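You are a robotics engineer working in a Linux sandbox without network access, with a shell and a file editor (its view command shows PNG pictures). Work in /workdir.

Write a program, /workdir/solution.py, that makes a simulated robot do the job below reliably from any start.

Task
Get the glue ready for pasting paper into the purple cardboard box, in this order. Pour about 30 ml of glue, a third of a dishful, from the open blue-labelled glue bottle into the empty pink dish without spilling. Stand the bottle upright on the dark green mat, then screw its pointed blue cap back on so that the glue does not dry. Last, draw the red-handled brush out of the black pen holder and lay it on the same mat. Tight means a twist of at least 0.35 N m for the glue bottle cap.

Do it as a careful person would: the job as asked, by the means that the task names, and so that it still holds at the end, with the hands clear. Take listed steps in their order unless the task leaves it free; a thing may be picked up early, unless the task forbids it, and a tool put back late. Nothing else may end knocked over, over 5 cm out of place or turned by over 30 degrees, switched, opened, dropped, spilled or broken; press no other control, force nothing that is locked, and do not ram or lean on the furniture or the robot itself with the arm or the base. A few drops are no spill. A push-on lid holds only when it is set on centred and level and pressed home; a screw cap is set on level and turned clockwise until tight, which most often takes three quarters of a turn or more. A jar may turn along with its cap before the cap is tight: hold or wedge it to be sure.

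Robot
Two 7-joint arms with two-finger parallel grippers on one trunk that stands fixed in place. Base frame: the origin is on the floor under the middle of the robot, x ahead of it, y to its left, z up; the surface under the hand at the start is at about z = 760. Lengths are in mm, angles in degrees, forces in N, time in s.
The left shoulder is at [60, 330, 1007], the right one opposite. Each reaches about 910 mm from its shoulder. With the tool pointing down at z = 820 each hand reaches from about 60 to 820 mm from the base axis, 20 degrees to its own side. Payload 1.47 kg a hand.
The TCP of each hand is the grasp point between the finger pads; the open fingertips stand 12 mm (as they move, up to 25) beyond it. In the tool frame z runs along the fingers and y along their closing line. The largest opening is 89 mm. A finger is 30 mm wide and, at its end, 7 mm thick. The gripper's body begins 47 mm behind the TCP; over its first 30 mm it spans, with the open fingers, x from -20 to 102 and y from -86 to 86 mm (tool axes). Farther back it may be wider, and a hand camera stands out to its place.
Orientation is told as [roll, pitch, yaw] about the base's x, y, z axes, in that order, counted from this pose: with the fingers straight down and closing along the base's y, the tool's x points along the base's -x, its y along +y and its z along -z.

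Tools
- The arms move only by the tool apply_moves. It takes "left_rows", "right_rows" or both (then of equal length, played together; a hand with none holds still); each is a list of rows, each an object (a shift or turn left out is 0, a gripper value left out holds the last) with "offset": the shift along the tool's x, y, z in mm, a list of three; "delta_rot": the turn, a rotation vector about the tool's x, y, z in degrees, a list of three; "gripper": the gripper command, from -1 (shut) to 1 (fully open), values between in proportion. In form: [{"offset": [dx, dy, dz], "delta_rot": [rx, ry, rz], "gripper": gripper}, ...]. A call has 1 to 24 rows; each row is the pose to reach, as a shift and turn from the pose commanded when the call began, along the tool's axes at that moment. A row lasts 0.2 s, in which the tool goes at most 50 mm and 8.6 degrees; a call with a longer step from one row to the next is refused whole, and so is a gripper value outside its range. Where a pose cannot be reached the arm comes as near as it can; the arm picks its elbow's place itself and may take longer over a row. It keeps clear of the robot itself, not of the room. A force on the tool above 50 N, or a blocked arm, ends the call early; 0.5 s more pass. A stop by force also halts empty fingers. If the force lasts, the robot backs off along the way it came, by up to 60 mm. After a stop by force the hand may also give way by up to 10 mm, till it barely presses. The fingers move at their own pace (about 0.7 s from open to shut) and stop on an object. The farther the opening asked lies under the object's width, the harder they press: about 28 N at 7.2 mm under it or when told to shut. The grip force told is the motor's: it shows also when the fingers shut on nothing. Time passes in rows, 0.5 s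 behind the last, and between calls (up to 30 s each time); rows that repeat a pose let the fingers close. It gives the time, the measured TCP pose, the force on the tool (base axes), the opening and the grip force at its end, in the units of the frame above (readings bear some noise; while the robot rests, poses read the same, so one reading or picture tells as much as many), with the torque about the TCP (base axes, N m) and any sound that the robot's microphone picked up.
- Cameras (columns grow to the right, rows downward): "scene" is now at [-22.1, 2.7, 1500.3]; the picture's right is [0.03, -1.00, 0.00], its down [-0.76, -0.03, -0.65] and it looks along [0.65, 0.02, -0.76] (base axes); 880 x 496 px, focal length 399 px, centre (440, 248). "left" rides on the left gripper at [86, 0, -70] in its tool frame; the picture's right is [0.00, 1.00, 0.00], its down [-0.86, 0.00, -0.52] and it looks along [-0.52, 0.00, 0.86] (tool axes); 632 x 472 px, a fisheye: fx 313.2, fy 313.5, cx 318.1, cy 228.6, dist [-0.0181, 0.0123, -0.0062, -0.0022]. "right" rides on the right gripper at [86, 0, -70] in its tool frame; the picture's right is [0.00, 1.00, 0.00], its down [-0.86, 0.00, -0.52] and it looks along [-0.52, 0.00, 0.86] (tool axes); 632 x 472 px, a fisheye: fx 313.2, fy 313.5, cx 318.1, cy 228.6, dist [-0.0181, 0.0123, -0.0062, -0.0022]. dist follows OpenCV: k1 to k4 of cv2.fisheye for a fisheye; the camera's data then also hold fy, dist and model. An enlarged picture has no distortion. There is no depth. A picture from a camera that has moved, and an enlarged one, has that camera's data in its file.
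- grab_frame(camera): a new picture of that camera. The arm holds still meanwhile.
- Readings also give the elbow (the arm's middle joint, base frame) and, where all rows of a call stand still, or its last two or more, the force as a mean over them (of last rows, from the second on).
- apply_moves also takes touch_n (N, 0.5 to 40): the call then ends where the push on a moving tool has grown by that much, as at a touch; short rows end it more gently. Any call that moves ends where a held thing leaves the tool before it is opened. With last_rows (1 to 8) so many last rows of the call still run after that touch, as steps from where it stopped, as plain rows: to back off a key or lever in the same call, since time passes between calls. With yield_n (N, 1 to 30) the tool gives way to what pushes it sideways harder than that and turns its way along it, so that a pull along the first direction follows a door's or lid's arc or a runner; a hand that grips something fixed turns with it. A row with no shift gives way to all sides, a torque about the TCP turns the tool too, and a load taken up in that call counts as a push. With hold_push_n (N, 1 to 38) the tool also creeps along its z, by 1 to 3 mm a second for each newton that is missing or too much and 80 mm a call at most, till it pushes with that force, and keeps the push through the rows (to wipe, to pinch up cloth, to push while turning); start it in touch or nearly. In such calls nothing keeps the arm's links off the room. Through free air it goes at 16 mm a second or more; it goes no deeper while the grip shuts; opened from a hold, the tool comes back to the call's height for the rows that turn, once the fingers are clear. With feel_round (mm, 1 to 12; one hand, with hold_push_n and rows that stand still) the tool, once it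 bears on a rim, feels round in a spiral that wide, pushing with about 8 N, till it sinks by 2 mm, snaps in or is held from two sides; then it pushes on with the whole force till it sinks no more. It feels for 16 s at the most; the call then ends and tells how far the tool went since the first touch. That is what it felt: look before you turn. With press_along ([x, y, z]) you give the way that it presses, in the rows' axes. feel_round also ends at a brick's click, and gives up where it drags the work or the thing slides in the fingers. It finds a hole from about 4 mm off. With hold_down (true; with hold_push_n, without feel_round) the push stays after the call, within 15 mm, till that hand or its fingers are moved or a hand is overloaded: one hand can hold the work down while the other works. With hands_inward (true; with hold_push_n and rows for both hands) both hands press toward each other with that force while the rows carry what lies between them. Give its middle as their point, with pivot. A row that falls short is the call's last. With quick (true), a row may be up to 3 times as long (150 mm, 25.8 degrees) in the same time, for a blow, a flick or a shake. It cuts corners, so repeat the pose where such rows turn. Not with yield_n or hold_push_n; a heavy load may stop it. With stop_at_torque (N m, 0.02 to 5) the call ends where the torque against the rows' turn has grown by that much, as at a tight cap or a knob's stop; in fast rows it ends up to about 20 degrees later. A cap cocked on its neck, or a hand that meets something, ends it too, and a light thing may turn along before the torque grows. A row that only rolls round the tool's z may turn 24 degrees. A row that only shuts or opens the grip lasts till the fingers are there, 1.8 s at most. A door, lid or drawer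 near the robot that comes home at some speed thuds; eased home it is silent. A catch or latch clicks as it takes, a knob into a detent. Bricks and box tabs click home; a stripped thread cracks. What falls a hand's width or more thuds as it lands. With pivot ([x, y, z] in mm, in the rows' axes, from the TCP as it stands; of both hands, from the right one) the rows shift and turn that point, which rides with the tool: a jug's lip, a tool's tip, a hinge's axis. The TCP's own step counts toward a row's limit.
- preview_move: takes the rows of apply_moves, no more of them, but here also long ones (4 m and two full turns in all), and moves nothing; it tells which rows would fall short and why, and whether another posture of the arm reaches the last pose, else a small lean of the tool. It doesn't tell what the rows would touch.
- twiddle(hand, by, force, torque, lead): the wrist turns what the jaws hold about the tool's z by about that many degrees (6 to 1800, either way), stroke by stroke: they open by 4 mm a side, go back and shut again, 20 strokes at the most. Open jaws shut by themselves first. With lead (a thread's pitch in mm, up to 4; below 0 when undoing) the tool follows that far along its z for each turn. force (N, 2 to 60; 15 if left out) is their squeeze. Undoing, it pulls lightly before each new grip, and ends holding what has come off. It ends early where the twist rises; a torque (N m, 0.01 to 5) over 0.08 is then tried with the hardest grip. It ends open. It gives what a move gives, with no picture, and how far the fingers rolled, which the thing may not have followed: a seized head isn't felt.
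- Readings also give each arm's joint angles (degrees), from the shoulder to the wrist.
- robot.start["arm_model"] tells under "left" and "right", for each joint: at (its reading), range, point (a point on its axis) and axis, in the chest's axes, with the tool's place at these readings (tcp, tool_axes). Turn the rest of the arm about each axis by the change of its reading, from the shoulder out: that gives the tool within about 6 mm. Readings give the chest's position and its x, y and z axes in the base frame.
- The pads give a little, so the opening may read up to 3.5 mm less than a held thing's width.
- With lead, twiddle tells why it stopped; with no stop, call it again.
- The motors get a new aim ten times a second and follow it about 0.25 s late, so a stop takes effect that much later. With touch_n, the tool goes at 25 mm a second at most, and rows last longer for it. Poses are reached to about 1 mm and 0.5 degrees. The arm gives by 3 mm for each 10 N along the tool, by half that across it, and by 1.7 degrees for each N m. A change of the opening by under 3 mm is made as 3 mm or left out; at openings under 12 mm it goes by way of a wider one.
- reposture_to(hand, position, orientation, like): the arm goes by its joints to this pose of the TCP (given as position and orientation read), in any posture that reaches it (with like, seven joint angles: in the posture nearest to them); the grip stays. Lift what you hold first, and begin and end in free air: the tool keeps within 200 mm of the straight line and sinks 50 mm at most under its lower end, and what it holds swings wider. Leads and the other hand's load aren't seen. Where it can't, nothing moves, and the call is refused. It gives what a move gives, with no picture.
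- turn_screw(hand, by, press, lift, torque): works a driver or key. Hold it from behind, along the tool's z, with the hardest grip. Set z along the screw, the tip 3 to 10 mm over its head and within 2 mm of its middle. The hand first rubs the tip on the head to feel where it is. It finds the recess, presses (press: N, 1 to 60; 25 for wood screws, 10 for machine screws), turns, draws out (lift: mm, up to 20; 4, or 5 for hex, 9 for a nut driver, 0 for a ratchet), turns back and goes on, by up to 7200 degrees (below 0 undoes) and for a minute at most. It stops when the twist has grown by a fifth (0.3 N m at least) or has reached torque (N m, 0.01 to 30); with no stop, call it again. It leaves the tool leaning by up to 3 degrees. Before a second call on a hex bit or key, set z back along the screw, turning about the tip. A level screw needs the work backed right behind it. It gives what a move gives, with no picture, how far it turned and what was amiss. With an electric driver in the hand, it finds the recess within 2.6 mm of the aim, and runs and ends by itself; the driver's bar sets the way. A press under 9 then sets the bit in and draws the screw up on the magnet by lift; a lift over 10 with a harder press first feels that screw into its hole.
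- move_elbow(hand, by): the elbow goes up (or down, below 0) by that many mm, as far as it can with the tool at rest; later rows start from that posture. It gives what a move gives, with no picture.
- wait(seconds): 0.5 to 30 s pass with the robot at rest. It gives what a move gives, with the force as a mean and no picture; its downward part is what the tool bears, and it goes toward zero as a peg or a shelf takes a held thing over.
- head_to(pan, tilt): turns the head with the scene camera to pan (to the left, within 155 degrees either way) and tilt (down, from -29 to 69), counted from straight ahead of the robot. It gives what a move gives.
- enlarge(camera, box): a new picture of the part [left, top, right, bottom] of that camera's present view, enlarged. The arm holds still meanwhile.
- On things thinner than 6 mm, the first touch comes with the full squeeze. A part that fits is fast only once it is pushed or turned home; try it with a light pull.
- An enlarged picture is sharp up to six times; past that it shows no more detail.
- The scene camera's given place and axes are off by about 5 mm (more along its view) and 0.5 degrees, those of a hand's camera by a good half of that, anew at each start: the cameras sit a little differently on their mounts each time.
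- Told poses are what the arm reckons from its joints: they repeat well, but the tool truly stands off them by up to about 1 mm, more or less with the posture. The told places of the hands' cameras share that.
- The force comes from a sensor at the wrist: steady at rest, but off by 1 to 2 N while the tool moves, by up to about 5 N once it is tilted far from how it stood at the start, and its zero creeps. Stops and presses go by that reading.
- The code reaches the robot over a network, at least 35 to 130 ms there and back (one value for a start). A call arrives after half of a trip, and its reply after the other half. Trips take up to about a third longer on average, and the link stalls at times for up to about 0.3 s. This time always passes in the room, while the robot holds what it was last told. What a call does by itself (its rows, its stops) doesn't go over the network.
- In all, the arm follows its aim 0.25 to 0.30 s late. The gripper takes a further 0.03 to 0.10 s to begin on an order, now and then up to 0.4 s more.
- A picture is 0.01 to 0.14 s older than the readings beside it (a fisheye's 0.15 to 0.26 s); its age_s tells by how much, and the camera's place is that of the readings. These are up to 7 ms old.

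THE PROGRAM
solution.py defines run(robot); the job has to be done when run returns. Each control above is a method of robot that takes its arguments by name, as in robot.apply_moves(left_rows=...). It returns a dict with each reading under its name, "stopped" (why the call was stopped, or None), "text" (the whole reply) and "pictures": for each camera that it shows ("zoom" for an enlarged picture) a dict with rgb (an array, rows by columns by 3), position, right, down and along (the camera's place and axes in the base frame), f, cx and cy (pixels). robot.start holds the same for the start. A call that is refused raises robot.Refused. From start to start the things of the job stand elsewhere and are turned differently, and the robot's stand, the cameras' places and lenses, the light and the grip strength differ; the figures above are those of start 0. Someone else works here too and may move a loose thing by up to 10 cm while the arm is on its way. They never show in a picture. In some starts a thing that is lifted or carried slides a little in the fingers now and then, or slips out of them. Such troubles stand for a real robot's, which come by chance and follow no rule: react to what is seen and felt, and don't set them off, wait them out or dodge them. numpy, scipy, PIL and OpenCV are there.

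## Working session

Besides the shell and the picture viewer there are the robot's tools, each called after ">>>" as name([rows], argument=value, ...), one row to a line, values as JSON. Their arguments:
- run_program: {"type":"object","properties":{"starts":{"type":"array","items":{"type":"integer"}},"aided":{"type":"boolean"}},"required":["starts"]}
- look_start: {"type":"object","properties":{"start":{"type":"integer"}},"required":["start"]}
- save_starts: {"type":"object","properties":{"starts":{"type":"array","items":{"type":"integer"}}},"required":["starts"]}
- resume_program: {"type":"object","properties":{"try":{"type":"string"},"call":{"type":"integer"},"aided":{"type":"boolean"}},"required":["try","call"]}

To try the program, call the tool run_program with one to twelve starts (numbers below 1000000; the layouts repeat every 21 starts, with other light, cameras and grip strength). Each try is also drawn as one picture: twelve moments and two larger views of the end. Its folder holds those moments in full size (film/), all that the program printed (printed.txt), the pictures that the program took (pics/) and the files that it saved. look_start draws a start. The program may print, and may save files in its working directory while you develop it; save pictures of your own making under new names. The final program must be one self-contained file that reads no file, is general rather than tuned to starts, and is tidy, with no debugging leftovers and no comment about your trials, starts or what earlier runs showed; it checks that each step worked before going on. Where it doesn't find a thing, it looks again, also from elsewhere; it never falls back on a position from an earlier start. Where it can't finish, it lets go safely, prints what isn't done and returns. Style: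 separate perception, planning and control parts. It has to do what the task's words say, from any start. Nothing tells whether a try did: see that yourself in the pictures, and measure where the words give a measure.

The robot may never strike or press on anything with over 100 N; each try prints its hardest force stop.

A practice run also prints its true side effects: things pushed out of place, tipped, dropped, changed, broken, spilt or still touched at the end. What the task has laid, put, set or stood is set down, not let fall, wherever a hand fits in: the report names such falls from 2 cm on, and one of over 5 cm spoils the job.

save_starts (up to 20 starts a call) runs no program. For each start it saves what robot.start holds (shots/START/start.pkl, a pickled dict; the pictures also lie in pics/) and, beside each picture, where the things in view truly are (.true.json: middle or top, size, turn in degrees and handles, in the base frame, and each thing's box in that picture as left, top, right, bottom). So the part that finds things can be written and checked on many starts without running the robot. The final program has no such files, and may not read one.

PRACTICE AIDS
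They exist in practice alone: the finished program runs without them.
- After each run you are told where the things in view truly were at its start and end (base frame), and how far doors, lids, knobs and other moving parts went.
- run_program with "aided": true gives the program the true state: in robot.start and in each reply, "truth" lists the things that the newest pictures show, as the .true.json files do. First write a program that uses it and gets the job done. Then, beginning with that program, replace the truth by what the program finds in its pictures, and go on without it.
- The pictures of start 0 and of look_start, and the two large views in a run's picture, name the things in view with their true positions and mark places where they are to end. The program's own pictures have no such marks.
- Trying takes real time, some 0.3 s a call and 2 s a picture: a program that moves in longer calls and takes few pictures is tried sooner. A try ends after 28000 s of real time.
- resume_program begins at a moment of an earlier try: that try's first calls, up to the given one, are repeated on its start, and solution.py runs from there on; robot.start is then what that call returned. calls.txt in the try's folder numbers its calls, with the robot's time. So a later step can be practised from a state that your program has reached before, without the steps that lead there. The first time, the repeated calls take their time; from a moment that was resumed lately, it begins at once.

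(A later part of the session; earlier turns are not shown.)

View /workdir/view/a.png

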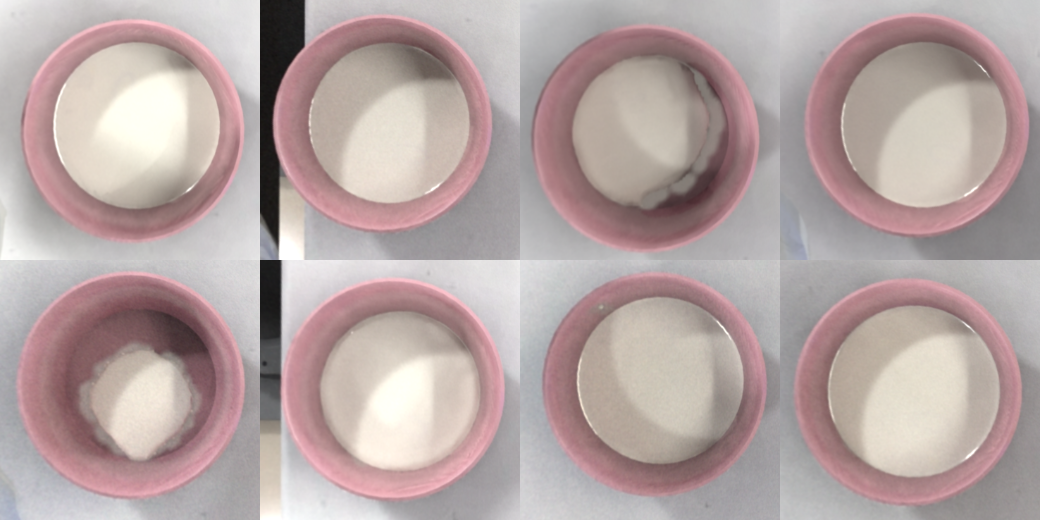

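```bash
cd /workdir; ls; ls dev; wc -l parts/*; cat parts/1_head.py parts/2_perception.py
```

```text
__pycache__
dev
ov
parts
pics
runs
shots
solution.py
start0
view
base.py
col.py
data.py
e1.py
e2.py
e3.py
e4.py
e5.py
e6.py
iks.py
kin.py
ls.py
mk.sh
mont.py
null.py
ovl.py
pic.py
t1.py
t10.py
t11.py
t12.py
t13.py
t14.py
t15.py
t16.py
t17.py
t18.py
t19.py
t2.py
t3.py
t4.py
t5.py
t6.py
t7.py
t8.py
t9.py
tail.py
twin.py
vol.py
  122 parts/1_head.py
  330 parts/2_perception.py
  488 parts/3_planning.py
  525 parts/4_control.py
 1465 total
"""Pour glue into the dish, stand and cap the bottle on the mat, and lay the brush beside it.

Lengths are in mm, angles in degrees, and poses are 4 x 4 matrices in the robot's base frame.
The file has four parts: geometry, perception, planning and control.
"""
import itertools
from collections import namedtuple
from contextlib import closing

import cv2
import numpy as np
from scipy.spatial.transform import Rotation

TABLE = 760.0
MAT_TOP = 765.0
MAT_DEPTH = 300.0
MAT_WIDTH = 440.0
BOTTLE_HEIGHT = 148.0
BOTTLE_RADIUS = 26.0
NECK_RADIUS = 11.0
CAP_HEIGHT = 42.0
CAP_RADIUS = 14.0
DISH_HEIGHT = 35.0
DISH_RADIUS = 40.0
BRUSH_LENGTH = 198.0


class Trouble(Exception):
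    """A step did not work out; the message says how."""


# ======================================================================== geometry

X, Y, Z = np.eye(3)
TOOL_DOWN = np.diag([-1.0, 1.0, -1.0, 1.0])


def unit(vector):
    vector = np.asarray(vector, float)
    return vector / np.linalg.norm(vector, axis=-1, keepdims=True)


def shift(offset):
    pose = np.eye(4)
    pose[:3, 3] = offset
    return pose


def turn(axis, degrees):
    pose = np.eye(4)
    pose[:3, :3] = Rotation.from_rotvec(unit(axis) * degrees, degrees=True).as_matrix()
    return pose


def turn_about(point, axis, degrees):
    return shift(point) @ turn(axis, degrees) @ shift(-np.asarray(point))


def frame_along(origin, axis):
    """A pose at origin whose z is axis, reached from the upright by the shortest turn."""
    hinge = np.cross(Z, axis)
    if np.linalg.norm(hinge) < 1e-9:
        hinge = X
    return shift(origin) @ turn(hinge, angle_between(Z, axis))


def place(pose, points):
    """Points given in a pose's own frame, told in the outer frame."""
    return np.asarray(points) @ pose[:3, :3].T + pose[:3, 3]


def angle_between(a, b):
    return float(np.degrees(np.arccos(np.clip(unit(a) @ unit(b), -1, 1))))


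def azimuth(vector):
    return float(np.degrees(np.arctan2(vector[1], vector[0])))


def apart(a, b):
    """Distance of two points as seen from above."""
    return float(np.hypot(a[0] - b[0], a[1] - b[1]))


def pose_from_reading(position, orientation):
    pose = shift(position)
    pose[:3, :3] = Rotation.from_euler('xyz', orientation, degrees=True).as_matrix()
    return pose @ TOOL_DOWN


def orientation_reading(pose):
    return Rotation.from_matrix((pose @ TOOL_DOWN)[:3, :3]).as_euler('xyz', degrees=True).tolist()


def turn_between(start, end):
    """The rotation vector, in the outer frame, that turns start into end."""
    change = end[..., :3, :3] @ np.swapaxes(start[..., :3, :3], -1, -2)
    return Rotation.from_matrix(change).as_rotvec(degrees=True)


def blend(start, end, part):
    """The pose (or poses) a part of the way from start to end, going straight and turning evenly."""
    pose = start + part * (end - start)
    spin = Rotation.from_rotvec(part * turn_between(start, end), degrees=True)
    pose[..., :3, :3] = spin.as_matrix() @ start[..., :3, :3]
    return pose


def steps_between(start, end, step, step_angle):
    length = np.linalg.norm(end[..., :3, 3] - start[..., :3, 3], axis=-1).max()
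    angle = np.linalg.norm(turn_between(start, end), axis=-1).max()
    return max(1, int(np.ceil(max(length / step, angle / step_angle))))


def subdivide(start, corners, step, step_angle):
    """The way from start through corners, in steps no longer than step and step_angle."""
    poses = []
    for corner in corners:
        count = steps_between(start, corner, step, step_angle)
        poses += [blend(start, corner, i / count) for i in range(1, count + 1)]
        start = corner
    return poses


# ====================================================================== perception

# Colours as ranges of log(red / green) and log(blue / green), after white balance.
COLOURS = {
    'blue': ((-2.0, 0.02), (0.36, 3.0)),
    'pink': ((0.15, 0.60), (-0.10, 0.22)),
    'red': ((0.55, 3.0), (-0.60, 0.40)),
    'green': ((-4.0, -0.42), (-0.50, 0.0)),
    'purple': ((0.08, 0.45), (0.30, 1.0)),
    'teal': ((-1.2, -0.22), (0.02, 0.24)),
}

# Round things as stacked cones (height, radius, height, radius, part). Parts above 0 bear
# the thing's colour, part 0 may or may not, and part -1 does not.
Shape = namedtuple('Shape', 'name colour cones middle size least_score')
BOTTLE = Shape('glue bottle', 'blue', (
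    (0, 25, 11, 26, -1), (12, 26, 87, 26, 1), (88, 26, 99, 25.5, -1), (99, 25.5, 126, 11.5, -1),
    (128, 14, 131, 14, 2), (131, 10.5, 148, 10.5, 0)), 50, 52, 0.35)
CAP = Shape('cap', 'blue', (
    (0, 13.9, 15.8, 13.8, 1), (17, 5.5, 41.8, 1.8, 2)), 14, 28, 0.68)
DISH = Shape('dish', 'pink', (
    (0, 30, 33, 39, -1), (34, 40, 35, 40, 1), (35.1, 34, 35.2, 34, 0)), 35, 80, 0.45)
RING = Shape('neck ring', 'blue', (
    (128.7, 13.7, 130.3, 13.7, 1), (130.4, 11.5, 130.5, 11.5, 0)), 130, 28, 0.35)
BYSTANDER = Shape('small bottle', 'teal', (
    (6, 23, 34, 23, 1), (36, 23, 80, 23, -1), (80, 23, 110, 15, -1)), 20, 46, 0.1)

CIRCLE = np.array([[np.cos(a), np.sin(a), 0] for a in np.linspace(0, 2 * np.pi, 24, endpoint=False)])
Sighting = namedtuple('Sighting', 'pose score')


def colour_gains(picture):
    """Channel gains that make a picture of the mostly grey room neutral."""
    rgb = picture['rgb'][::4, ::4].reshape(-1, 3).astype(float) + 1
    bright = rgb[rgb.sum(1) > np.median(rgb.sum(1))]
    return 1 / np.median(bright / bright.mean(1, keepdims=True), axis=0)


class View:
    """One picture with the camera that took it."""

    def __init__(self, picture, gains, offset=np.zeros(3)):
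        self.offset = offset
        self.axes = np.array([picture['right'], picture['down'], picture['along']], float)
        self.origin = picture['position'] + offset @ self.axes
        self.focal = np.array([picture['f'], picture.get('fy', picture['f'])], float)
        self.centre = np.array([picture['cx'], picture['cy']], float)
        self.fisheye = picture['dist'] if picture.get('model') == 'fisheye' else None
        self.rgb = cv2.GaussianBlur(picture['rgb'].astype(np.float32), (0, 0), 0.7) * np.float32(gains)
        self.size = np.array(self.rgb.shape[1::-1])
        logs = np.log(self.rgb + 4)
        self.redness = logs[..., 0] - logs[..., 1]
        self.blueness = logs[..., 2] - logs[..., 1]
        self._paints = {}

    def paint(self, colour):
        """How much each pixel has the colour, from 0 to 1."""
        if colour not in self._paints:
            inside = [np.minimum(value - low, high - value)
                      for value, (low, high) in zip((self.redness, self.blueness), COLOURS[colour])]
            lit = np.clip((self.rgb.max(2) - 18) / 10, 0, 1)
            self._paints[colour] = np.clip(0.5 + np.minimum(*inside) / 0.1, 0, 1) * lit
        return self._paints[colour]

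    def _bent(self, angle):
        return angle * (1 + sum(k * angle ** (2 * i + 2) for i, k in enumerate(self.fisheye)))

    def project(self, points):
        local = (np.asarray(points, float) - self.origin) @ self.axes.T
        if self.fisheye is None:
            flat = local[..., :2] / np.maximum(local[..., 2:], 1.0)
        else:
            radius = np.linalg.norm(local[..., :2], axis=-1, keepdims=True) + 1e-9
            angle = np.minimum(np.arctan2(radius, local[..., 2:]), 1.4)
            flat = local[..., :2] / radius * self._bent(angle)
        return flat * self.focal + self.centre - 0.5

    def rays(self, pixels):
        flat = (np.asarray(pixels, float) + 0.5 - self.centre) / self.focal
        if self.fisheye is not None:
            radius = np.linalg.norm(flat, axis=-1, keepdims=True) + 1e-9
            angle = radius
            for _ in range(6):
                angle = angle * radius / self._bent(angle)
            flat = flat / radius * np.tan(np.minimum(angle, 1.5))
        return unit(np.concatenate([flat, np.ones_like(flat[..., :1])], axis=-1) @ self.axes)

    def at_height(self, pixels, height):
        """Where the pixels' rays come down to a height."""
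        rays = self.rays(pixels)
        reach = (height - self.origin[2]) / np.minimum(rays[..., 2:], -1e-3)
        return self.origin + reach * rays

    def scale(self, point):
        """Pixels per mm at a point."""
        return self.focal[0] / np.linalg.norm(np.asarray(point) - self.origin)

    def shows(self, point, margin=0):
        pixel = self.project(point)
        return bool(np.all(pixel >= margin) and np.all(pixel < self.size - margin))

    def box_round(self, point, radius):
        """A square round a point, inside the picture, for an enlargement."""
        half = min(radius * self.scale(point), self.size[1] / 2 - 1)
        middle = np.clip(self.project(point), half, self.size - half - 1)
        return [*(middle - half).tolist(), *(middle + half).tolist()]

    def patches(self, colour, least=6):
        """The pixels of each connected patch of a colour, largest first."""
        mask = cv2.morphologyEx(np.uint8(self.paint(colour) > 0.5), cv2.MORPH_CLOSE, np.ones((3, 3)))
        _, labels, stats, _ = cv2.connectedComponentsWithStats(mask)
        areas = stats[1:, cv2.CC_STAT_AREA]
        return [np.argwhere(labels == i + 1)[:, ::-1] for i in np.argsort(-areas)[:25] if areas[i] >= least]


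def likeness(view, shape, pose):
    """How well the shape, drawn at a pose, covers its colour and no more: 1 at best."""
    cones = np.array(shape.cones, float)
    ends = cones[:, :4].reshape(-1, 2, 2, 1, 1)
    outlines = view.project(place(pose, ends[:, :, 0] * Z + ends[:, :, 1] * CIRCLE)).reshape(len(cones), -1, 2)
    border = max(2.5, 5 * view.scale(pose[:3, 3]))
    low = np.clip(outlines.min((0, 1)) - border, 0, view.size).astype(int)
    high = np.clip(outlines.max((0, 1)) + border + 2, 0, view.size).astype(int)
    if np.any(high - low < 3):
        return -1.0
    fine = max(1, int(160 / max(high - low)))
    paint = view.paint(shape.colour)[low[1]:high[1], low[0]:high[0]]
    paint = cv2.resize(paint, None, fx=fine, fy=fine)
    hulls = [cv2.convexHull(np.int32(((outline - low + 0.5) * fine - 0.5) * 16)) for outline in outlines]
    canvas = np.zeros(paint.shape, np.int8)
    cv2.polylines(canvas, hulls, True, -1, int(2 * border * fine), shift=4)
    eye = (view.origin - pose[:3, 3]) @ pose[:3, 2]
    for i in np.argsort(-np.abs(cones[:, [0, 2]].mean(1) - eye)):
        cv2.fillConvexPoly(canvas, hulls[i], int(cones[i, 4]), shift=4)

    def share(part):
        pixels = paint[canvas == part]
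        return float(pixels.mean()) if pixels.size > 5 else 0.0

    return np.mean([share(part) for part in set(cones[:, 4]) if part > 0]) - 1.5 * share(-1)


def climb(score, count, step, finest, span):
    """The count parameters at which score is highest: a grid round zero, then a pattern search."""
    best = step * np.array(max(itertools.product(range(-span, span + 1), repeat=count),
                               key=lambda node: score(step * np.array(node)) - 1e-3 * np.abs(node).sum()))
    top = score(best)
    moves = [s * e for e in np.eye(count) for s in (1, -1)]
    moves += [s * a + t * b for a, b in itertools.combinations(np.eye(count), 2) for s in (1, -1) for t in (1, -1)]
    for _ in range(60):
        values = [score(best + step * move) for move in moves]
        if max(values) > top + 1e-4:
            best, top = best + step * moves[int(np.argmax(values))], max(values)
        elif step > finest:
            step /= 2
        else:
            break
    return best, top


def fit_standing(view, shape, foot, step=4.0, span=0):
    """The best fit of an upright thing near foot, at foot's height."""
    def posed(offset):
        return shift(foot + np.append(offset, 0))

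    offset, score = climb(lambda offset: likeness(view, shape, posed(offset)), 2, step,
                          max(0.15, 0.3 / view.scale(foot)), span)
    return Sighting(posed(offset), score)


def fit_held(view, shape, tool, hold):
    """The best fit, in the tool's frame, of a thing that may have slid or swung between the pads."""
    def moved(change):
        return shift(0.4 * change[0] * Y) @ turn(Y, change[1]) @ hold @ shift(change[2] * Z)

    change, score = climb(lambda change: likeness(view, shape, tool @ moved(change)), 3, 4.0, 0.3, 3)
    return Sighting(moved(change), score)


def calibration(views, points):
    """The true place of a point of known height that views put at points, and their camera's offset.

    The offset is how far the camera sits from its told place, along its own axes.
    """
    rows, levels = [0.25 * np.eye(5)[2:]], [np.zeros(3)]
    for view, point in zip(views, points):
        ray = unit(point - view.origin)
        across = np.eye(3) - np.outer(ray, ray)
        rows.append(np.hstack([across[:, :2], -across @ view.axes.T]))
        levels.append(across @ (view.origin - view.offset @ view.axes - point[2] * Z))
    answer = np.linalg.lstsq(np.vstack(rows), np.concatenate(levels), rcond=None)[0]
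    return np.append(answer[:2], points[0][2]), answer[2:]


def within_reach(point):
    return 170 < point[0] < 960 and abs(point[1]) < 560


def candidates(view, shape):
    """Sightings of what might be the thing standing on the table, the likeliest first."""
    sightings = []
    for patch in view.patches(shape.colour):
        seed = view.at_height(patch.mean(0), TABLE + shape.middle)
        area = len(patch) / view.scale(seed) ** 2 / shape.size ** 2
        if within_reach(seed) and 0.08 < area < 8:
            sightings.append(fit_standing(view, shape, np.append(seed[:2], TABLE), shape.size / 4))
    return sorted(sightings, key=lambda sighting: -sighting.score)


def flat_points(view, colour, height):
    """The largest patch of a colour within reach, laid out at a height; it may be empty."""
    for patch in view.patches(colour, least=200):
        points = view.at_height(patch, height)
        if within_reach(points[np.argmin(points[:, 0])]):
            return points
    return np.zeros((0, 3))


def find_mat(view):
    """The pose of the mat's near right corner, with x pointing away from the robot, or None."""
    points = flat_points(view, 'green', MAT_TOP)
    if len(points) == 0:
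        return None
    front = points[points[:, 0] < points[:, 0].min() + 220]
    _, sides, heading = cv2.minAreaRect(np.float32(front[:, :2]))
    if min(sides) < 150:
        return None
    mat = turn(Z, (heading + 45) % 90 - 45)
    low = np.percentile(place(mat.T, front), 0.3, axis=0)
    return mat @ shift([low[0], low[1], MAT_TOP])


def find_mat_edge(view, mat):
    """How far the mat's near edge lies beyond where it was thought to be, or None."""
    pixels = np.argwhere(view.paint('green') > 0.5)[:, ::-1]
    points = place(np.linalg.inv(mat), view.at_height(pixels, MAT_TOP))
    points = points[(np.abs(points[:, 0]) < 50) & (np.abs(points[:, 1] - 150) < 130)]
    if len(points) < 300:
        return None
    edge = float(np.percentile(points[:, 0], 1))
    return edge if abs(edge) < 30 else None


def find_bystanders(view, mat):
    """The feet of small bottles that stand before or beside the mat."""
    feet = [pose[:3, 3] for pose, score in candidates(view, BYSTANDER) if score > BYSTANDER.least_score]
    return [foot for foot in feet if foot[0] < mat[0, 3] - 25 or foot[1] < mat[1, 3]]


def find_box_front(view):
    """The two ends of the foot of the purple box's near face, or None."""
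    points = flat_points(view, 'purple', MAT_TOP)
    if len(points) == 0:
        return None
    foot = points[points[:, 0] < points[:, 0].min() + 30]
    return np.array([[foot[:, 0].min(), y] for y in (foot[:, 1].min(), foot[:, 1].max())])


Stroke = namedtuple('Stroke', 'origin normal ends')
Rod = namedtuple('Rod', 'end direction length')


def red_strokes(view):
    """Thin straight red patches, the longest first: each as its plane of sight and its end rays."""
    strokes = []
    for patch in view.patches('red', least=40):
        rays = view.rays(patch)
        _, spread, (_, along, normal) = np.linalg.svd(rays, full_matrices=False)
        if spread[1] > 4.5 * spread[2]:
            ends = rays[np.argsort(rays @ along)[[0, -1]]]
            strokes.append(Stroke(view.origin, normal, unit(ends - np.outer(ends @ normal, normal))))
    return sorted(strokes, key=lambda stroke: stroke.ends[0] @ stroke.ends[1])


def stroke_near(view, rod):
    """The longest stroke that runs about where a rod is expected, or None."""
    middle = rod.end + rod.length / 2 * rod.direction
    for stroke in red_strokes(view):
        if (angle_between(stroke.ends.sum(0), middle - view.origin) < 20
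                and abs(stroke.normal @ rod.direction) < 0.5):
            return stroke
    return None


def rod_in_holder(stroke):
    """The red handle from one view, supposing that the brush stands in the pen holder."""
    upper, lower = sorted(stroke.ends, key=lambda ray: -ray[2])
    end, entry = (stroke.origin + (TABLE + height - stroke.origin[2]) / ray[2] * ray
                  for ray, height in ((upper, 177), (lower, 72)))
    return Rod(end, unit(entry - end), np.linalg.norm(entry - end))


def rod_from_strokes(strokes):
    """The red handle in space from its strokes in several views, from its higher end on."""
    normals = np.array([stroke.normal for stroke in strokes])
    direction = np.linalg.svd(normals)[2][-1]
    direction *= -np.sign(direction[2])
    levels = [stroke.normal @ stroke.origin for stroke in strokes]
    point = np.linalg.lstsq(np.vstack([normals, direction]), levels + [0], rcond=None)[0]
    spans = [sorted(np.linalg.lstsq(np.column_stack([direction, -ray]), stroke.origin - point, rcond=None)[0][0]
                    for ray in stroke.ends) for stroke in strokes]
    first, last = np.median(spans, axis=0)
    return Rod(point + first * direction, direction, last - first)


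def glue_share(view, dish):
    """The share of the dish's mouth that glue covers, seen from above."""
    reach = np.arange(-50, 50.1, 0.25)
    grid = dish + np.dstack([*np.meshgrid(reach, reach), np.full((len(reach),) * 2, DISH_HEIGHT)])
    pixels = np.float32(view.project(grid))
    redness = cv2.GaussianBlur(cv2.remap(view.redness, pixels, None, cv2.INTER_LINEAR), (0, 0), 2)
    outlines, _ = cv2.findContours(np.uint8(redness > 0.18), cv2.RETR_EXTERNAL, cv2.CHAIN_APPROX_SIMPLE)
    if not outlines:
        return None
    mouth = np.zeros(redness.shape, np.uint8)
    cv2.fillConvexPoly(mouth, cv2.convexHull(max(outlines, key=cv2.contourArea)), 1)
    if not 0.75 < mouth.sum() / 16 / (np.pi * DISH_RADIUS ** 2) < 1.15:
        return None
    inner = cv2.erode(mouth, np.ones((13, 13))) > 0
    return float(np.sum(redness[inner] < 0.15) / mouth.sum())


def glue_in_dish(view, dish):
    """The glue in the dish in ml."""
    share = glue_share(view, dish)
    if share is None:
        raise Trouble('cannot see into the dish')
    return float(np.interp(share, (0.01, 0.55, 0.7), (0, 27, 55)))
```

```bash
cd /workdir; cat parts/3_planning.py
```

```text
# ======================================================================== planning

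GRIP_HEIGHT = 72.0      # where the bottle is taken for pouring
STEADY_HEIGHT = 55.0    # where it is held while the cap goes on
CARRY_HEIGHT = 58.0     # of the bottle's foot above the table
LOOK_TILT = 55.0        # too little for glue to run, and the hand's camera sees the dish
MOST_TILT = 104.0
POUR_ROLL = 50.0        # the hand's place round the bottle, from straight above it
CAP_LEAN = 15.0         # a leaning hand reaches farther
STROKE = 60.0           # of the cap between two grips
THREAD_PITCH = 3.0
BRUSH_GRIP = 40.0       # from the end of the handle
BRUSH_SLANT = 60.0      # of the fingers to the brush
BOTTLE_SPOT = np.array([50.0, 160.0, 0.0])    # on the mat, from its near right corner
BRUSH_SPOT = np.array([48.0, 44.0, 0.0])      # of the handle's end

Block = namedtuple('Block', 'x y half_x half_y radius top')


def post(foot, radius, height):
    return Block(foot[0], foot[1], 0, 0, radius, foot[2] + height)


def slab(x_from, x_to, y_from, y_to, top):
    return Block((x_from + x_to) / 2, (y_from + y_to) / 2, (x_to - x_from) / 2, (y_to - y_from) / 2, 0, top)


class Scene:
    """What has been seen on the table, and the room that it takes."""

    def __init__(self):
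        self.mat = None
        self.box_front = None
        self.bystanders = []
        self.feet = {}

    def on_mat(self, point, margin=0):
        x, y, _ = place(np.linalg.inv(self.mat), point)
        return margin < x < MAT_DEPTH - margin and margin < y < MAT_WIDTH - margin

    def grounded(self, point):
        """The point brought to the height of what lies under it."""
        return np.append(point[:2], MAT_TOP if self.on_mat(point) else TABLE)

    def blocks(self, leave_out=()):
        x, y = self.mat[:2, 3]
        blocks = [slab(150, 3000, -3000, 3000, TABLE - 4),
                  Block(-70, 0, 0, 0, 100, 1700),                 # the robot's mast
                  Block(60, 330, 0, 0, 65, 1060), Block(60, -330, 0, 0, 65, 1060),   # and shoulders
                  slab(x + 340, 3000, -3000, 3000, 3000),         # the wall behind the mat
                  slab(x - 35, 3000, -3000, y - 35, TABLE + 45),  # craft things beside the mat,
                  slab(x - 40, 3000, -3000, y - 120, TABLE + 75),  # the taller the farther off
                  slab(x + 150, 3000, -3000, y - 10, TABLE + 112)]
        if self.box_front is not None:
            (front, right), (_, left) = self.box_front
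            blocks.append(slab(front - 10, front + 190, right - 15, left + 15, TABLE + 285))
        blocks += [post(foot, 32, 118) for foot in self.bystanders]
        sizes = {BOTTLE.name: (BOTTLE_RADIUS + 4, BOTTLE_HEIGHT + 32), CAP.name: (CAP_RADIUS, CAP_HEIGHT),
                 DISH.name: (DISH_RADIUS, DISH_HEIGHT)}
        return blocks + [post(foot, *sizes[name]) for name, foot in self.feet.items() if name not in leave_out]


def gripper_balls(opening):
    """Balls (x, y, z, radius in the tool's frame) that cover the gripper and its camera."""
    half = opening / 2
    sides = ((half + 4, 9, 12), (half + 7, -10, 15), (half + 17, -36, 17), (half / 2 + 36, -62, 20), (14, -105, 36))
    middle = [(0, 0, -70, 26), (0, 0, -145, 42), (0, 0, -185, 44), (0, 0, -235, 50),
              (-42, 0, -90, 24), (88, 0, -76, 24), (55, 0, -105, 14)]
    return np.array([(0, sign * y, z, radius) for sign in (1, -1) for y, z, radius in sides] + middle, float)


def load_balls(hold, heights, radii):
    """Balls along the axis of a thing whose pose in the tool's frame is hold."""
    return np.column_stack([place(hold, np.outer(heights, Z)), radii])


def bottle_balls(hold):
    return load_balls(hold, (24, 50, 80, 108, 138), (29, 28, 28, 22, 13))


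def clearance(centres, radii, blocks, others):
    """The least gap between each set of balls and the blocks or the other balls."""
    gap = np.full(len(centres), np.inf)
    for block in blocks:
        across = np.abs(centres[..., :2] - block[:2]) - block[2:4]
        side = np.linalg.norm(np.maximum(across, 0), axis=-1) + np.minimum(across.max(-1), 0) - block.radius
        above = centres[..., 2] - block.top
        outside = np.hypot(np.maximum(side, 0), np.maximum(above, 0)) + np.minimum(np.maximum(side, above), 0)
        gap = np.minimum(gap, (outside - radii).min(1))
    for *centre, radius in others:
        gap = np.minimum(gap, (np.linalg.norm(centres - centre, axis=-1) - radii).min(1) - radius)
    return gap


class Arm:
    """The kinematics of one arm, worked for many postures at once."""

    def __init__(self, model, chest):
        self.rest = np.array(model['at'], float)
        self.low, self.high = np.array(model['range'], float).T
        self.points = place(chest, model['point'])
        self.axes = unit(model['axis']) @ chest[:3, :3].T
        tool = shift(model['tcp'])
        tool[:3, :3] = np.array(model['tool_axes']).T
        self.tool = chest @ tool

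    def forward(self, postures):
        """The tool's pose, and a point on and the direction of each joint's axis."""
        frame = np.tile(np.eye(4), (len(postures), 1, 1))
        points, axes = np.zeros((2, len(postures), 7, 3))
        for i, (point, axis) in enumerate(zip(self.points, self.axes)):
            points[:, i] = frame[:, :3, :3] @ point + frame[:, :3, 3]
            axes[:, i] = frame[:, :3, :3] @ axis
            spin = Rotation.from_rotvec(np.outer(postures[:, i] - self.rest[i], axis), degrees=True)
            frame[:, :3, :3] = frame[:, :3, :3] @ spin.as_matrix()
            frame[:, :3, 3] = points[:, i] - frame[:, :3, :3] @ point
        return frame @ self.tool, points, axes

    def solve(self, postures, goals, rounds):
        """The nearest postures that reach the goals, what they miss by, and how nimble they are."""
        for done in range(rounds + 1):
            tool, points, axes = self.forward(postures)
            miss = np.hstack([(goals[..., :3, 3] - tool[:, :3, 3]) / 300, np.radians(turn_between(tool, goals))])
            jacobian = np.dstack([np.cross(axes, tool[:, None, :3, 3] - points) / 300, axes])
            square = np.swapaxes(jacobian, 1, 2) @ jacobian
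            if done < rounds:
                change = np.degrees(jacobian @ np.linalg.solve(square + 1e-4 * np.eye(6), miss[..., None]))[..., 0]
                change /= np.maximum(1, np.abs(change).max(1, keepdims=True) / 25)
                postures = np.clip(postures + change, self.low, self.high)
        return postures, 300 * np.linalg.norm(miss, axis=1), np.sqrt(np.abs(np.linalg.eigvalsh(square)[:, 0]))

    def balls(self, postures, tool_balls):
        """Centres and radii of balls that cover the arm from the elbow on, with those in the tool."""
        tool, points, axes = self.forward(postures)
        wrist, elbow = points[:, 5], points[:, 3]
        back = axes[:, 4] * np.sum((elbow - wrist) * axes[:, 4], axis=1, keepdims=True)
        links = [elbow, wrist + 40 * axes[:, 5], wrist - 40 * axes[:, 5]]
        links += [wrist + part * back for part in (0.22, 0.44, 0.66, 0.88)]
        hand = tool_balls[:, :3] @ np.swapaxes(tool[:, :3, :3], 1, 2) + tool[:, None, :3, 3]
        return np.hstack([np.stack(links, axis=1), hand]), np.append([72, 48, 48, 66, 62, 58, 58], tool_balls[:, 3])

    def body(self, posture, opening):
        """The balls of one posture, as an obstacle for the other arm."""
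        centres, radii = self.balls(np.array([posture], float), gripper_balls(opening))
        return np.column_stack([centres[0], radii])


Obstacles = namedtuple('Obstacles', 'blocks balls')
Plan = namedtuple('Plan', 'merit first last choices')


class Ways:
    """A bundle of alternative ways for one arm, which grows stage by stage and keeps its best.

    A way's room is the least of its margins to obstacles, joint limits and singular postures,
    each as a share of what is ample; its travel is the joints' turning in degrees.
    """

    KEPT = 120

    def __init__(self, arm, postures, poses):
        self.arm = arm
        self.first = self.postures = np.array(postures, float)
        self.poses = np.array(poses, float)
        self.room = np.ones(len(self.first))
        self.travel = np.zeros(len(self.first))
        self.choices = [()] * len(self.first)

    @classmethod
    def leaping(cls, arm, posture, options, goal, tool_balls, obstacles):
        """Ways that begin by moving the joints from a posture to any that reaches goal(option)."""
        spread = np.random.default_rng(0).uniform(-1, 1, (36, 7))
        seeds = (40, -15, -20, 115, 0, 30, 0) + spread * (70, 65, 70, 30, 90, 80, 130)
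        goals = np.repeat([goal(option) for option in options], len(seeds), axis=0)
        postures, miss, _ = arm.solve(np.tile(seeds, (len(options), 1)), goals, 24)
        ways = cls(arm, postures, goals)
        ways.choices = [(option,) for option in options for _ in seeds]
        ways._take(np.flatnonzero(miss < 1))
        for part in np.linspace(0.125, 1, 8):
            ways._check(posture + part * (ways.postures - posture), tool_balls, obstacles, limits=part == 1)
        ways.travel += 0.5 * np.abs(ways.postures - posture).sum(1)
        ways._take(np.flatnonzero(ways.room > 0))
        return ways

    def _take(self, index):
        for name in ('first', 'postures', 'poses', 'room', 'travel'):
            setattr(self, name, getattr(self, name)[index])
        self.choices = [self.choices[i] for i in index]

    def _check(self, postures, tool_balls, obstacles, limits=True):
        if len(postures) == 0:
            return
        gap = clearance(*self.arm.balls(postures, tool_balls), *obstacles)
        self.room = np.minimum(self.room, np.where(gap > 0, gap / 25 + 0.2, -1))
        if limits:
            margin = np.minimum(postures - self.arm.low, self.arm.high - postures).min(1)
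            self.room = np.minimum(self.room, (margin - 5) / 20)

    def merits(self):
        return self.room - self.travel / 2500

    def branch(self, options):
        """Go on from the best ways of each choice so far with each of the options."""
        counts, ranks = {}, np.zeros(len(self.choices))
        for i in np.argsort(-self.merits()):
            ranks[i] = counts[self.choices[i]] = counts.get(self.choices[i], 0) + 1
        self._take(np.repeat(np.argsort(0.15 * ranks - self.merits())[:self.KEPT], len(options)))
        self.choices = [choice + (option,) for choice, option in zip(self.choices, itertools.cycle(options))]
        return self

    def go(self, corners, tool_balls, obstacles):
        """Follow the poses corners(*choices) as the robot would, and drop the ways that fail."""
        known = {choice: corners(*choice) for choice in set(self.choices)}
        for leg in range(len(next(iter(known.values()), ()))):
            if not self.choices:
                break
            goals = np.array([known[choice][leg] for choice in self.choices])
            count = steps_between(self.poses, goals, 70, 20)
            for i in range(1, count + 1):
                postures, miss, nimble = self.arm.solve(self.postures, blend(self.poses, goals, i / count), 3)
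                self.travel += np.abs(postures - self.postures).sum(1)
                self.room = np.minimum(self.room, np.where(miss < 3, (nimble - 0.08) / 0.2, -1))
                self._check(postures, tool_balls, obstacles)
                self.postures = postures
            self.poses = goals
            self._take(np.flatnonzero(self.room > 0))
        return self

    def best(self):
        if not self.choices:
            return None
        i = int(np.argmax(self.merits()))
        return Plan(self.merits()[i], self.first[i], self.postures[i], self.choices[i])


def aim(point, heading, lean, roll=0.0):
    """The tool at a point, leaning from straight down toward a heading; roll 180 puts the camera on top."""
    return shift(point) @ turn(Z, heading) @ turn(Y, -lean) @ TOOL_DOWN @ turn(Z, roll)


def raised(pose, height):
    return shift(height * Z) @ pose


def drawn_back(pose, distance):
    """The pose moved level, against the way that the fingers point."""
    return shift(-distance * unit(pose[:3, 2] * [1, 1, 0])) @ pose


def gripped(tool, pose):
    """The pose in the tool's frame of a thing that the pads have pushed to their middle."""
    hold = np.linalg.inv(tool) @ pose
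    return shift(-hold[1, 3] * Y) @ hold


def bottle_grip(foot, heading):
    return aim(foot + GRIP_HEIGHT * Z, heading, 65, 180) @ shift(-3 * Z)


def bottle_approach(foot, heading):
    """Poses from which to look at the bottle, far and near, and the pose that takes it."""
    grip = bottle_grip(foot, heading)
    return [raised(drawn_back(grip, 120), 170), drawn_back(grip, 95), grip]


NOMINAL_HOLD = np.linalg.inv(bottle_grip(np.zeros(3), 0))


def pouring(dish, style, tilt, hold, lip_height=None):
    """The tool's pose with the bottle's lip over the dish; style is the pour's heading and side."""
    heading, side = style
    if lip_height is None:
        drop = BOTTLE_HEIGHT * np.cos(np.radians(tilt)) + 15 * np.sin(np.radians(tilt))
        lip_height = max(DISH_HEIGHT + 37, drop + 42)
    bottle = (shift(dish + lip_height * Z) @ turn(Z, heading) @ shift(-3 * X) @ turn(Y, tilt)
              @ shift([-NECK_RADIUS, 0, -BOTTLE_HEIGHT]) @ turn(Z, side * POUR_ROLL))
    return bottle @ np.linalg.inv(hold)


def upright_over(dish, style, hold):
    return pouring(dish, style, 0, hold, BOTTLE_HEIGHT + CARRY_HEIGHT)


def looking_over(dish, style, hold):
    return pouring(dish, style, LOOK_TILT, hold, 165)


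def tipping(dish, style, tilt, hold):
    """The way from the look at the dish to a tilt."""
    return [pouring(dish, style, between, hold) for between in np.linspace(LOOK_TILT + 5, tilt, 5)]


def bottle_landing(spot, heading, hold):
    """Poses that bring the bottle before the spot, over it and onto it."""
    down = shift(spot) @ turn(Z, heading) @ np.linalg.inv(hold)
    over = raised(down, CARRY_HEIGHT - 5)
    return [drawn_back(over, 70), over, down]


def backing_off(grip):
    return [drawn_back(grip, 90), raised(drawn_back(grip, 120), 170)]


POUR_STYLES = list(itertools.product(range(-180, 180, 20), (1, -1)))
LANDING_HEADINGS = range(-60, 61, 15)


def add_pour(ways, scene, hold, others):
    """Extend ways that hold the bottle by pouring into the dish and coming upright again."""
    dish, held = scene.feet[DISH.name], np.vstack([gripper_balls(52), bottle_balls(hold)])

    def corners(*choices):
        style = choices[-1]
        ends = [upright_over(dish, style, hold), looking_over(dish, style, hold)]
        return ends + [pouring(dish, style, tilt, hold) for tilt in (65, 83, MOST_TILT)] + ends[::-1]

    return ways.branch(POUR_STYLES).go(corners, held, Obstacles(scene.blocks([BOTTLE.name]), others))


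def add_landing(ways, scene, hold, others):
    """Extend ways that hold the bottle by standing it on the mat and backing off."""
    spot, blocks = place(scene.mat, BOTTLE_SPOT), scene.blocks([BOTTLE.name])
    ways.branch(LANDING_HEADINGS).go(lambda *choices: bottle_landing(spot, choices[-1], hold)[:2],
                                     np.vstack([gripper_balls(52), bottle_balls(hold)]), Obstacles(blocks, others))
    return ways.go(lambda *choices: [down := bottle_landing(spot, choices[-1], hold)[2], *backing_off(down)],
                   gripper_balls(89), Obstacles(blocks, others))


def ways_to_bottle(arm, posture, scene, others):
    """Ways to look at the bottle, take it from the side and lift it."""
    foot, empty = scene.feet[BOTTLE.name], gripper_balls(89)
    around, without = Obstacles(scene.blocks(), others), Obstacles(scene.blocks([BOTTLE.name]), others)
    ways = Ways.leaping(arm, posture, range(-180, 180, 15), lambda heading: bottle_approach(foot, heading)[0],
                        empty, around)
    ways.go(lambda heading: bottle_approach(foot, heading)[1:], empty, without)
    return ways.go(lambda heading: [raised(bottle_grip(foot, heading), CARRY_HEIGHT)], gripper_balls(52), without)


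def plan_bottle(arm, posture, scene, others, to_pour):
    ways = ways_to_bottle(arm, posture, scene, others)
    if to_pour:
        add_pour(ways, scene, NOMINAL_HOLD, others)
    return add_landing(ways, scene, NOMINAL_HOLD, others).best()


WANTED = 30.0
ENOUGH = 27.0
POUR_SECONDS = 5.0


class Dosing:
    def __init__(self, weight):
        self.tilt = 81.5 - (weight - 1.8) * 93 / 9
        self.last = 0

    def next_tilt(self, poured):
        self.tilt += 2 if poured < 18 else 1
        return self.tilt


def cap_grip(foot, heading):
    """The pose that takes the cap by its ribbed skirt."""
    return aim(foot + 12.6 * Z, heading, CAP_LEAN, 180) @ shift(-18 * Z)


def cap_looks(foot, heading):
    """Two poses from which to see the cap from different sides."""
    return [raised(cap_grip(foot, heading + offset), 55) for offset in (35, -35)]


NOMINAL_CAP_HOLD = np.linalg.inv(cap_grip(np.zeros(3), 0))


def over_mouth(bottle, heading, height, hold=NOMINAL_CAP_HOLD):
    """The pose that has the cap's foot at a height above the bottle's mouth."""
    return shift(bottle + (BOTTLE_HEIGHT + height) * Z) @ turn(Z, heading) @ np.linalg.inv(hold)


def screwing(pose, axis, angle):
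    """Poses that turn a cap clockwise about an upright axis and follow its thread down."""
    return [raised(turn_about(axis, Z, -part) @ pose, -part * THREAD_PITCH / 360)
            for part in np.linspace(0, angle, int(angle / 4) + 2)[1:]]


def add_screwing(ways, scene, others):
    """Extend ways that hold the cap by carrying it to the bottle and turning it there."""
    bottle, balls = scene.feet[BOTTLE.name], gripper_balls(38)
    facing = round(azimuth(bottle - ways.arm.points[0]))
    ways.branch([facing + (offset if facing < 0 else -offset) for offset in (10, 20)])
    ways.go(lambda *choices: [over_mouth(bottle, choices[-1], 50)], balls, Obstacles(scene.blocks([CAP.name]), others))
    turns = ((STROKE / 2, 10), (STROKE / 2, -12), (-STROKE / 2, -12), (0, -12), (0, 60))
    return ways.go(lambda *choices: [over_mouth(bottle, choices[-1] + angle, height) for angle, height in turns],
                   balls, Obstacles(scene.blocks([CAP.name, BOTTLE.name]), others))


def ways_to_cap(arm, posture, scene, others):
    """Ways to look at the cap, take it from above and lift it."""
    foot, balls = scene.feet[CAP.name], gripper_balls(60)
    around = Obstacles(scene.blocks([CAP.name]), others)
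    ways = Ways.leaping(arm, posture, range(-180, 180, 15), lambda heading: raised(cap_grip(foot, heading), 200),
                        balls, around)
    return ways.go(lambda heading: cap_looks(foot, heading) + [raised(cap_grip(foot, heading), height)
                                                               for height in (55, 12, 200)], balls, around)


def plan_cap(arm, posture, scene, others):
    return add_screwing(ways_to_cap(arm, posture, scene, others), scene, others).best()


def screwing_body(arm, posture, bottle, heading):
    """The balls that an arm over the bottle takes up in the course of a stroke."""
    goals = np.array([over_mouth(bottle, heading + angle, -13) for angle in (-STROKE / 2, 0, STROKE / 2)])
    postures, _, _ = arm.solve(np.tile(posture, (len(goals), 1)), goals, 10)
    return np.vstack([arm.body(posture, 38) for posture in postures])


def steadying(foot, heading):
    """Poses that lead to a hold on the standing bottle which leaves its neck free."""
    grip = aim(foot + STEADY_HEIGHT * Z, heading, 55) @ shift(-10 * Z)
    near = drawn_back(grip @ shift(-40 * Z), 45)
    return [raised(drawn_back(near, 70), 90), near, grip]


def ways_to_steady(arm, posture, scene, others, others_later):
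    foot, blocks = scene.feet[BOTTLE.name], scene.blocks([CAP.name, BOTTLE.name])
    ways = Ways.leaping(arm, posture, range(-70, 71, 10), lambda heading: steadying(foot, heading)[0],
                        gripper_balls(89), Obstacles(scene.blocks([CAP.name]), others))
    ways.go(lambda heading: steadying(foot, heading)[1:], gripper_balls(76), Obstacles(blocks, others))
    return ways.go(lambda heading: steadying(foot, heading)[2:], gripper_balls(52), Obstacles(blocks, others_later))


def brush_pose(rod):
    """A pose at the end of the brush's handle, with z toward the bristles."""
    return frame_along(rod.end, rod.direction)


def brush_grip(rod, style):
    """The pose that takes the handle; style is the side from which it comes and the tool's roll."""
    side, roll = style
    return (brush_pose(rod) @ shift(BRUSH_GRIP * Z) @ turn(Z, side) @ turn(Y, BRUSH_SLANT) @ turn(Z, roll)
            @ shift(-11 * Z))


def brush_approach(rod, style):
    grip = brush_grip(rod, style)
    return [raised(grip @ shift(-120 * Z), 60), grip @ shift(-70 * Z), grip]


def drawing_out(rod, grip):
    """Poses that ease the brush off the holder's rim and draw it out, or lift it where it lies."""
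    lean = angle_between(-rod.direction, Z)
    if lean > 60:
        return [raised(grip, 10), raised(grip, 150)]
    foot = rod.end + BRUSH_LENGTH * rod.direction
    easing = turn_about(foot, np.cross(Z, rod.direction) + 1e-6 * X, lean / 3)
    out = -easing[:3, :3] @ rod.direction
    return [shift(length * out) @ easing @ grip for length in (12, 155)]


def brush_landing(spot, heading, hold):
    """Poses that bring the brush down with its end on the spot, its bristles a little lower."""
    along = hold[:3, 2]
    across = unit(np.cross(along, Z))
    level = np.eye(4)
    level[:3, :3] = along, across, np.cross(along, across)
    down = turn(Z, heading) @ turn(Y, 4) @ level
    down = shift(spot - place(down, hold[:3, 3])) @ down
    down = raised(down, spot[2] - place(down, [(-15, 0, 25), (15, 0, 25)])[:, 2].min())
    return [shift([-50, -40, 190]) @ down, raised(down, 70), raised(down, 18), down]


def add_laying(ways, scene, hold, others):
    """Extend ways that hold the brush by bringing it down to the mat."""
    spot, around = place(scene.mat, BRUSH_SPOT), Obstacles(scene.blocks(), others)
    held = np.vstack([gripper_balls(28), load_balls(hold, np.linspace(80, BRUSH_LENGTH - 8, 6), [10] * 6)])
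    ways.branch(range(5, 36, 10)).go(lambda *choices: brush_landing(spot, choices[-1], hold)[:2], held, around)
    return ways.go(lambda *choices: brush_landing(spot, choices[-1], hold)[2:3], gripper_balls(28), around)


def ways_to_brush(arm, posture, scene, rod, roll, others):
    """Ways to take the brush by its handle, draw it out and lay it down."""
    around, balls = Obstacles(scene.blocks(), others), gripper_balls(40)
    styles = [(side, roll) for side in range(0, 360, 10) if brush_grip(rod, (side, roll))[2, 2] < -0.2]
    ways = Ways.leaping(arm, posture, styles, lambda style: brush_approach(rod, style)[0], balls, around)
    ways.go(lambda style: brush_approach(rod, style)[1:] + drawing_out(rod, brush_grip(rod, style)), balls, around)
    return add_laying(ways, scene, np.linalg.inv(brush_grip(rod, styles[0])) @ brush_pose(rod), others)
```

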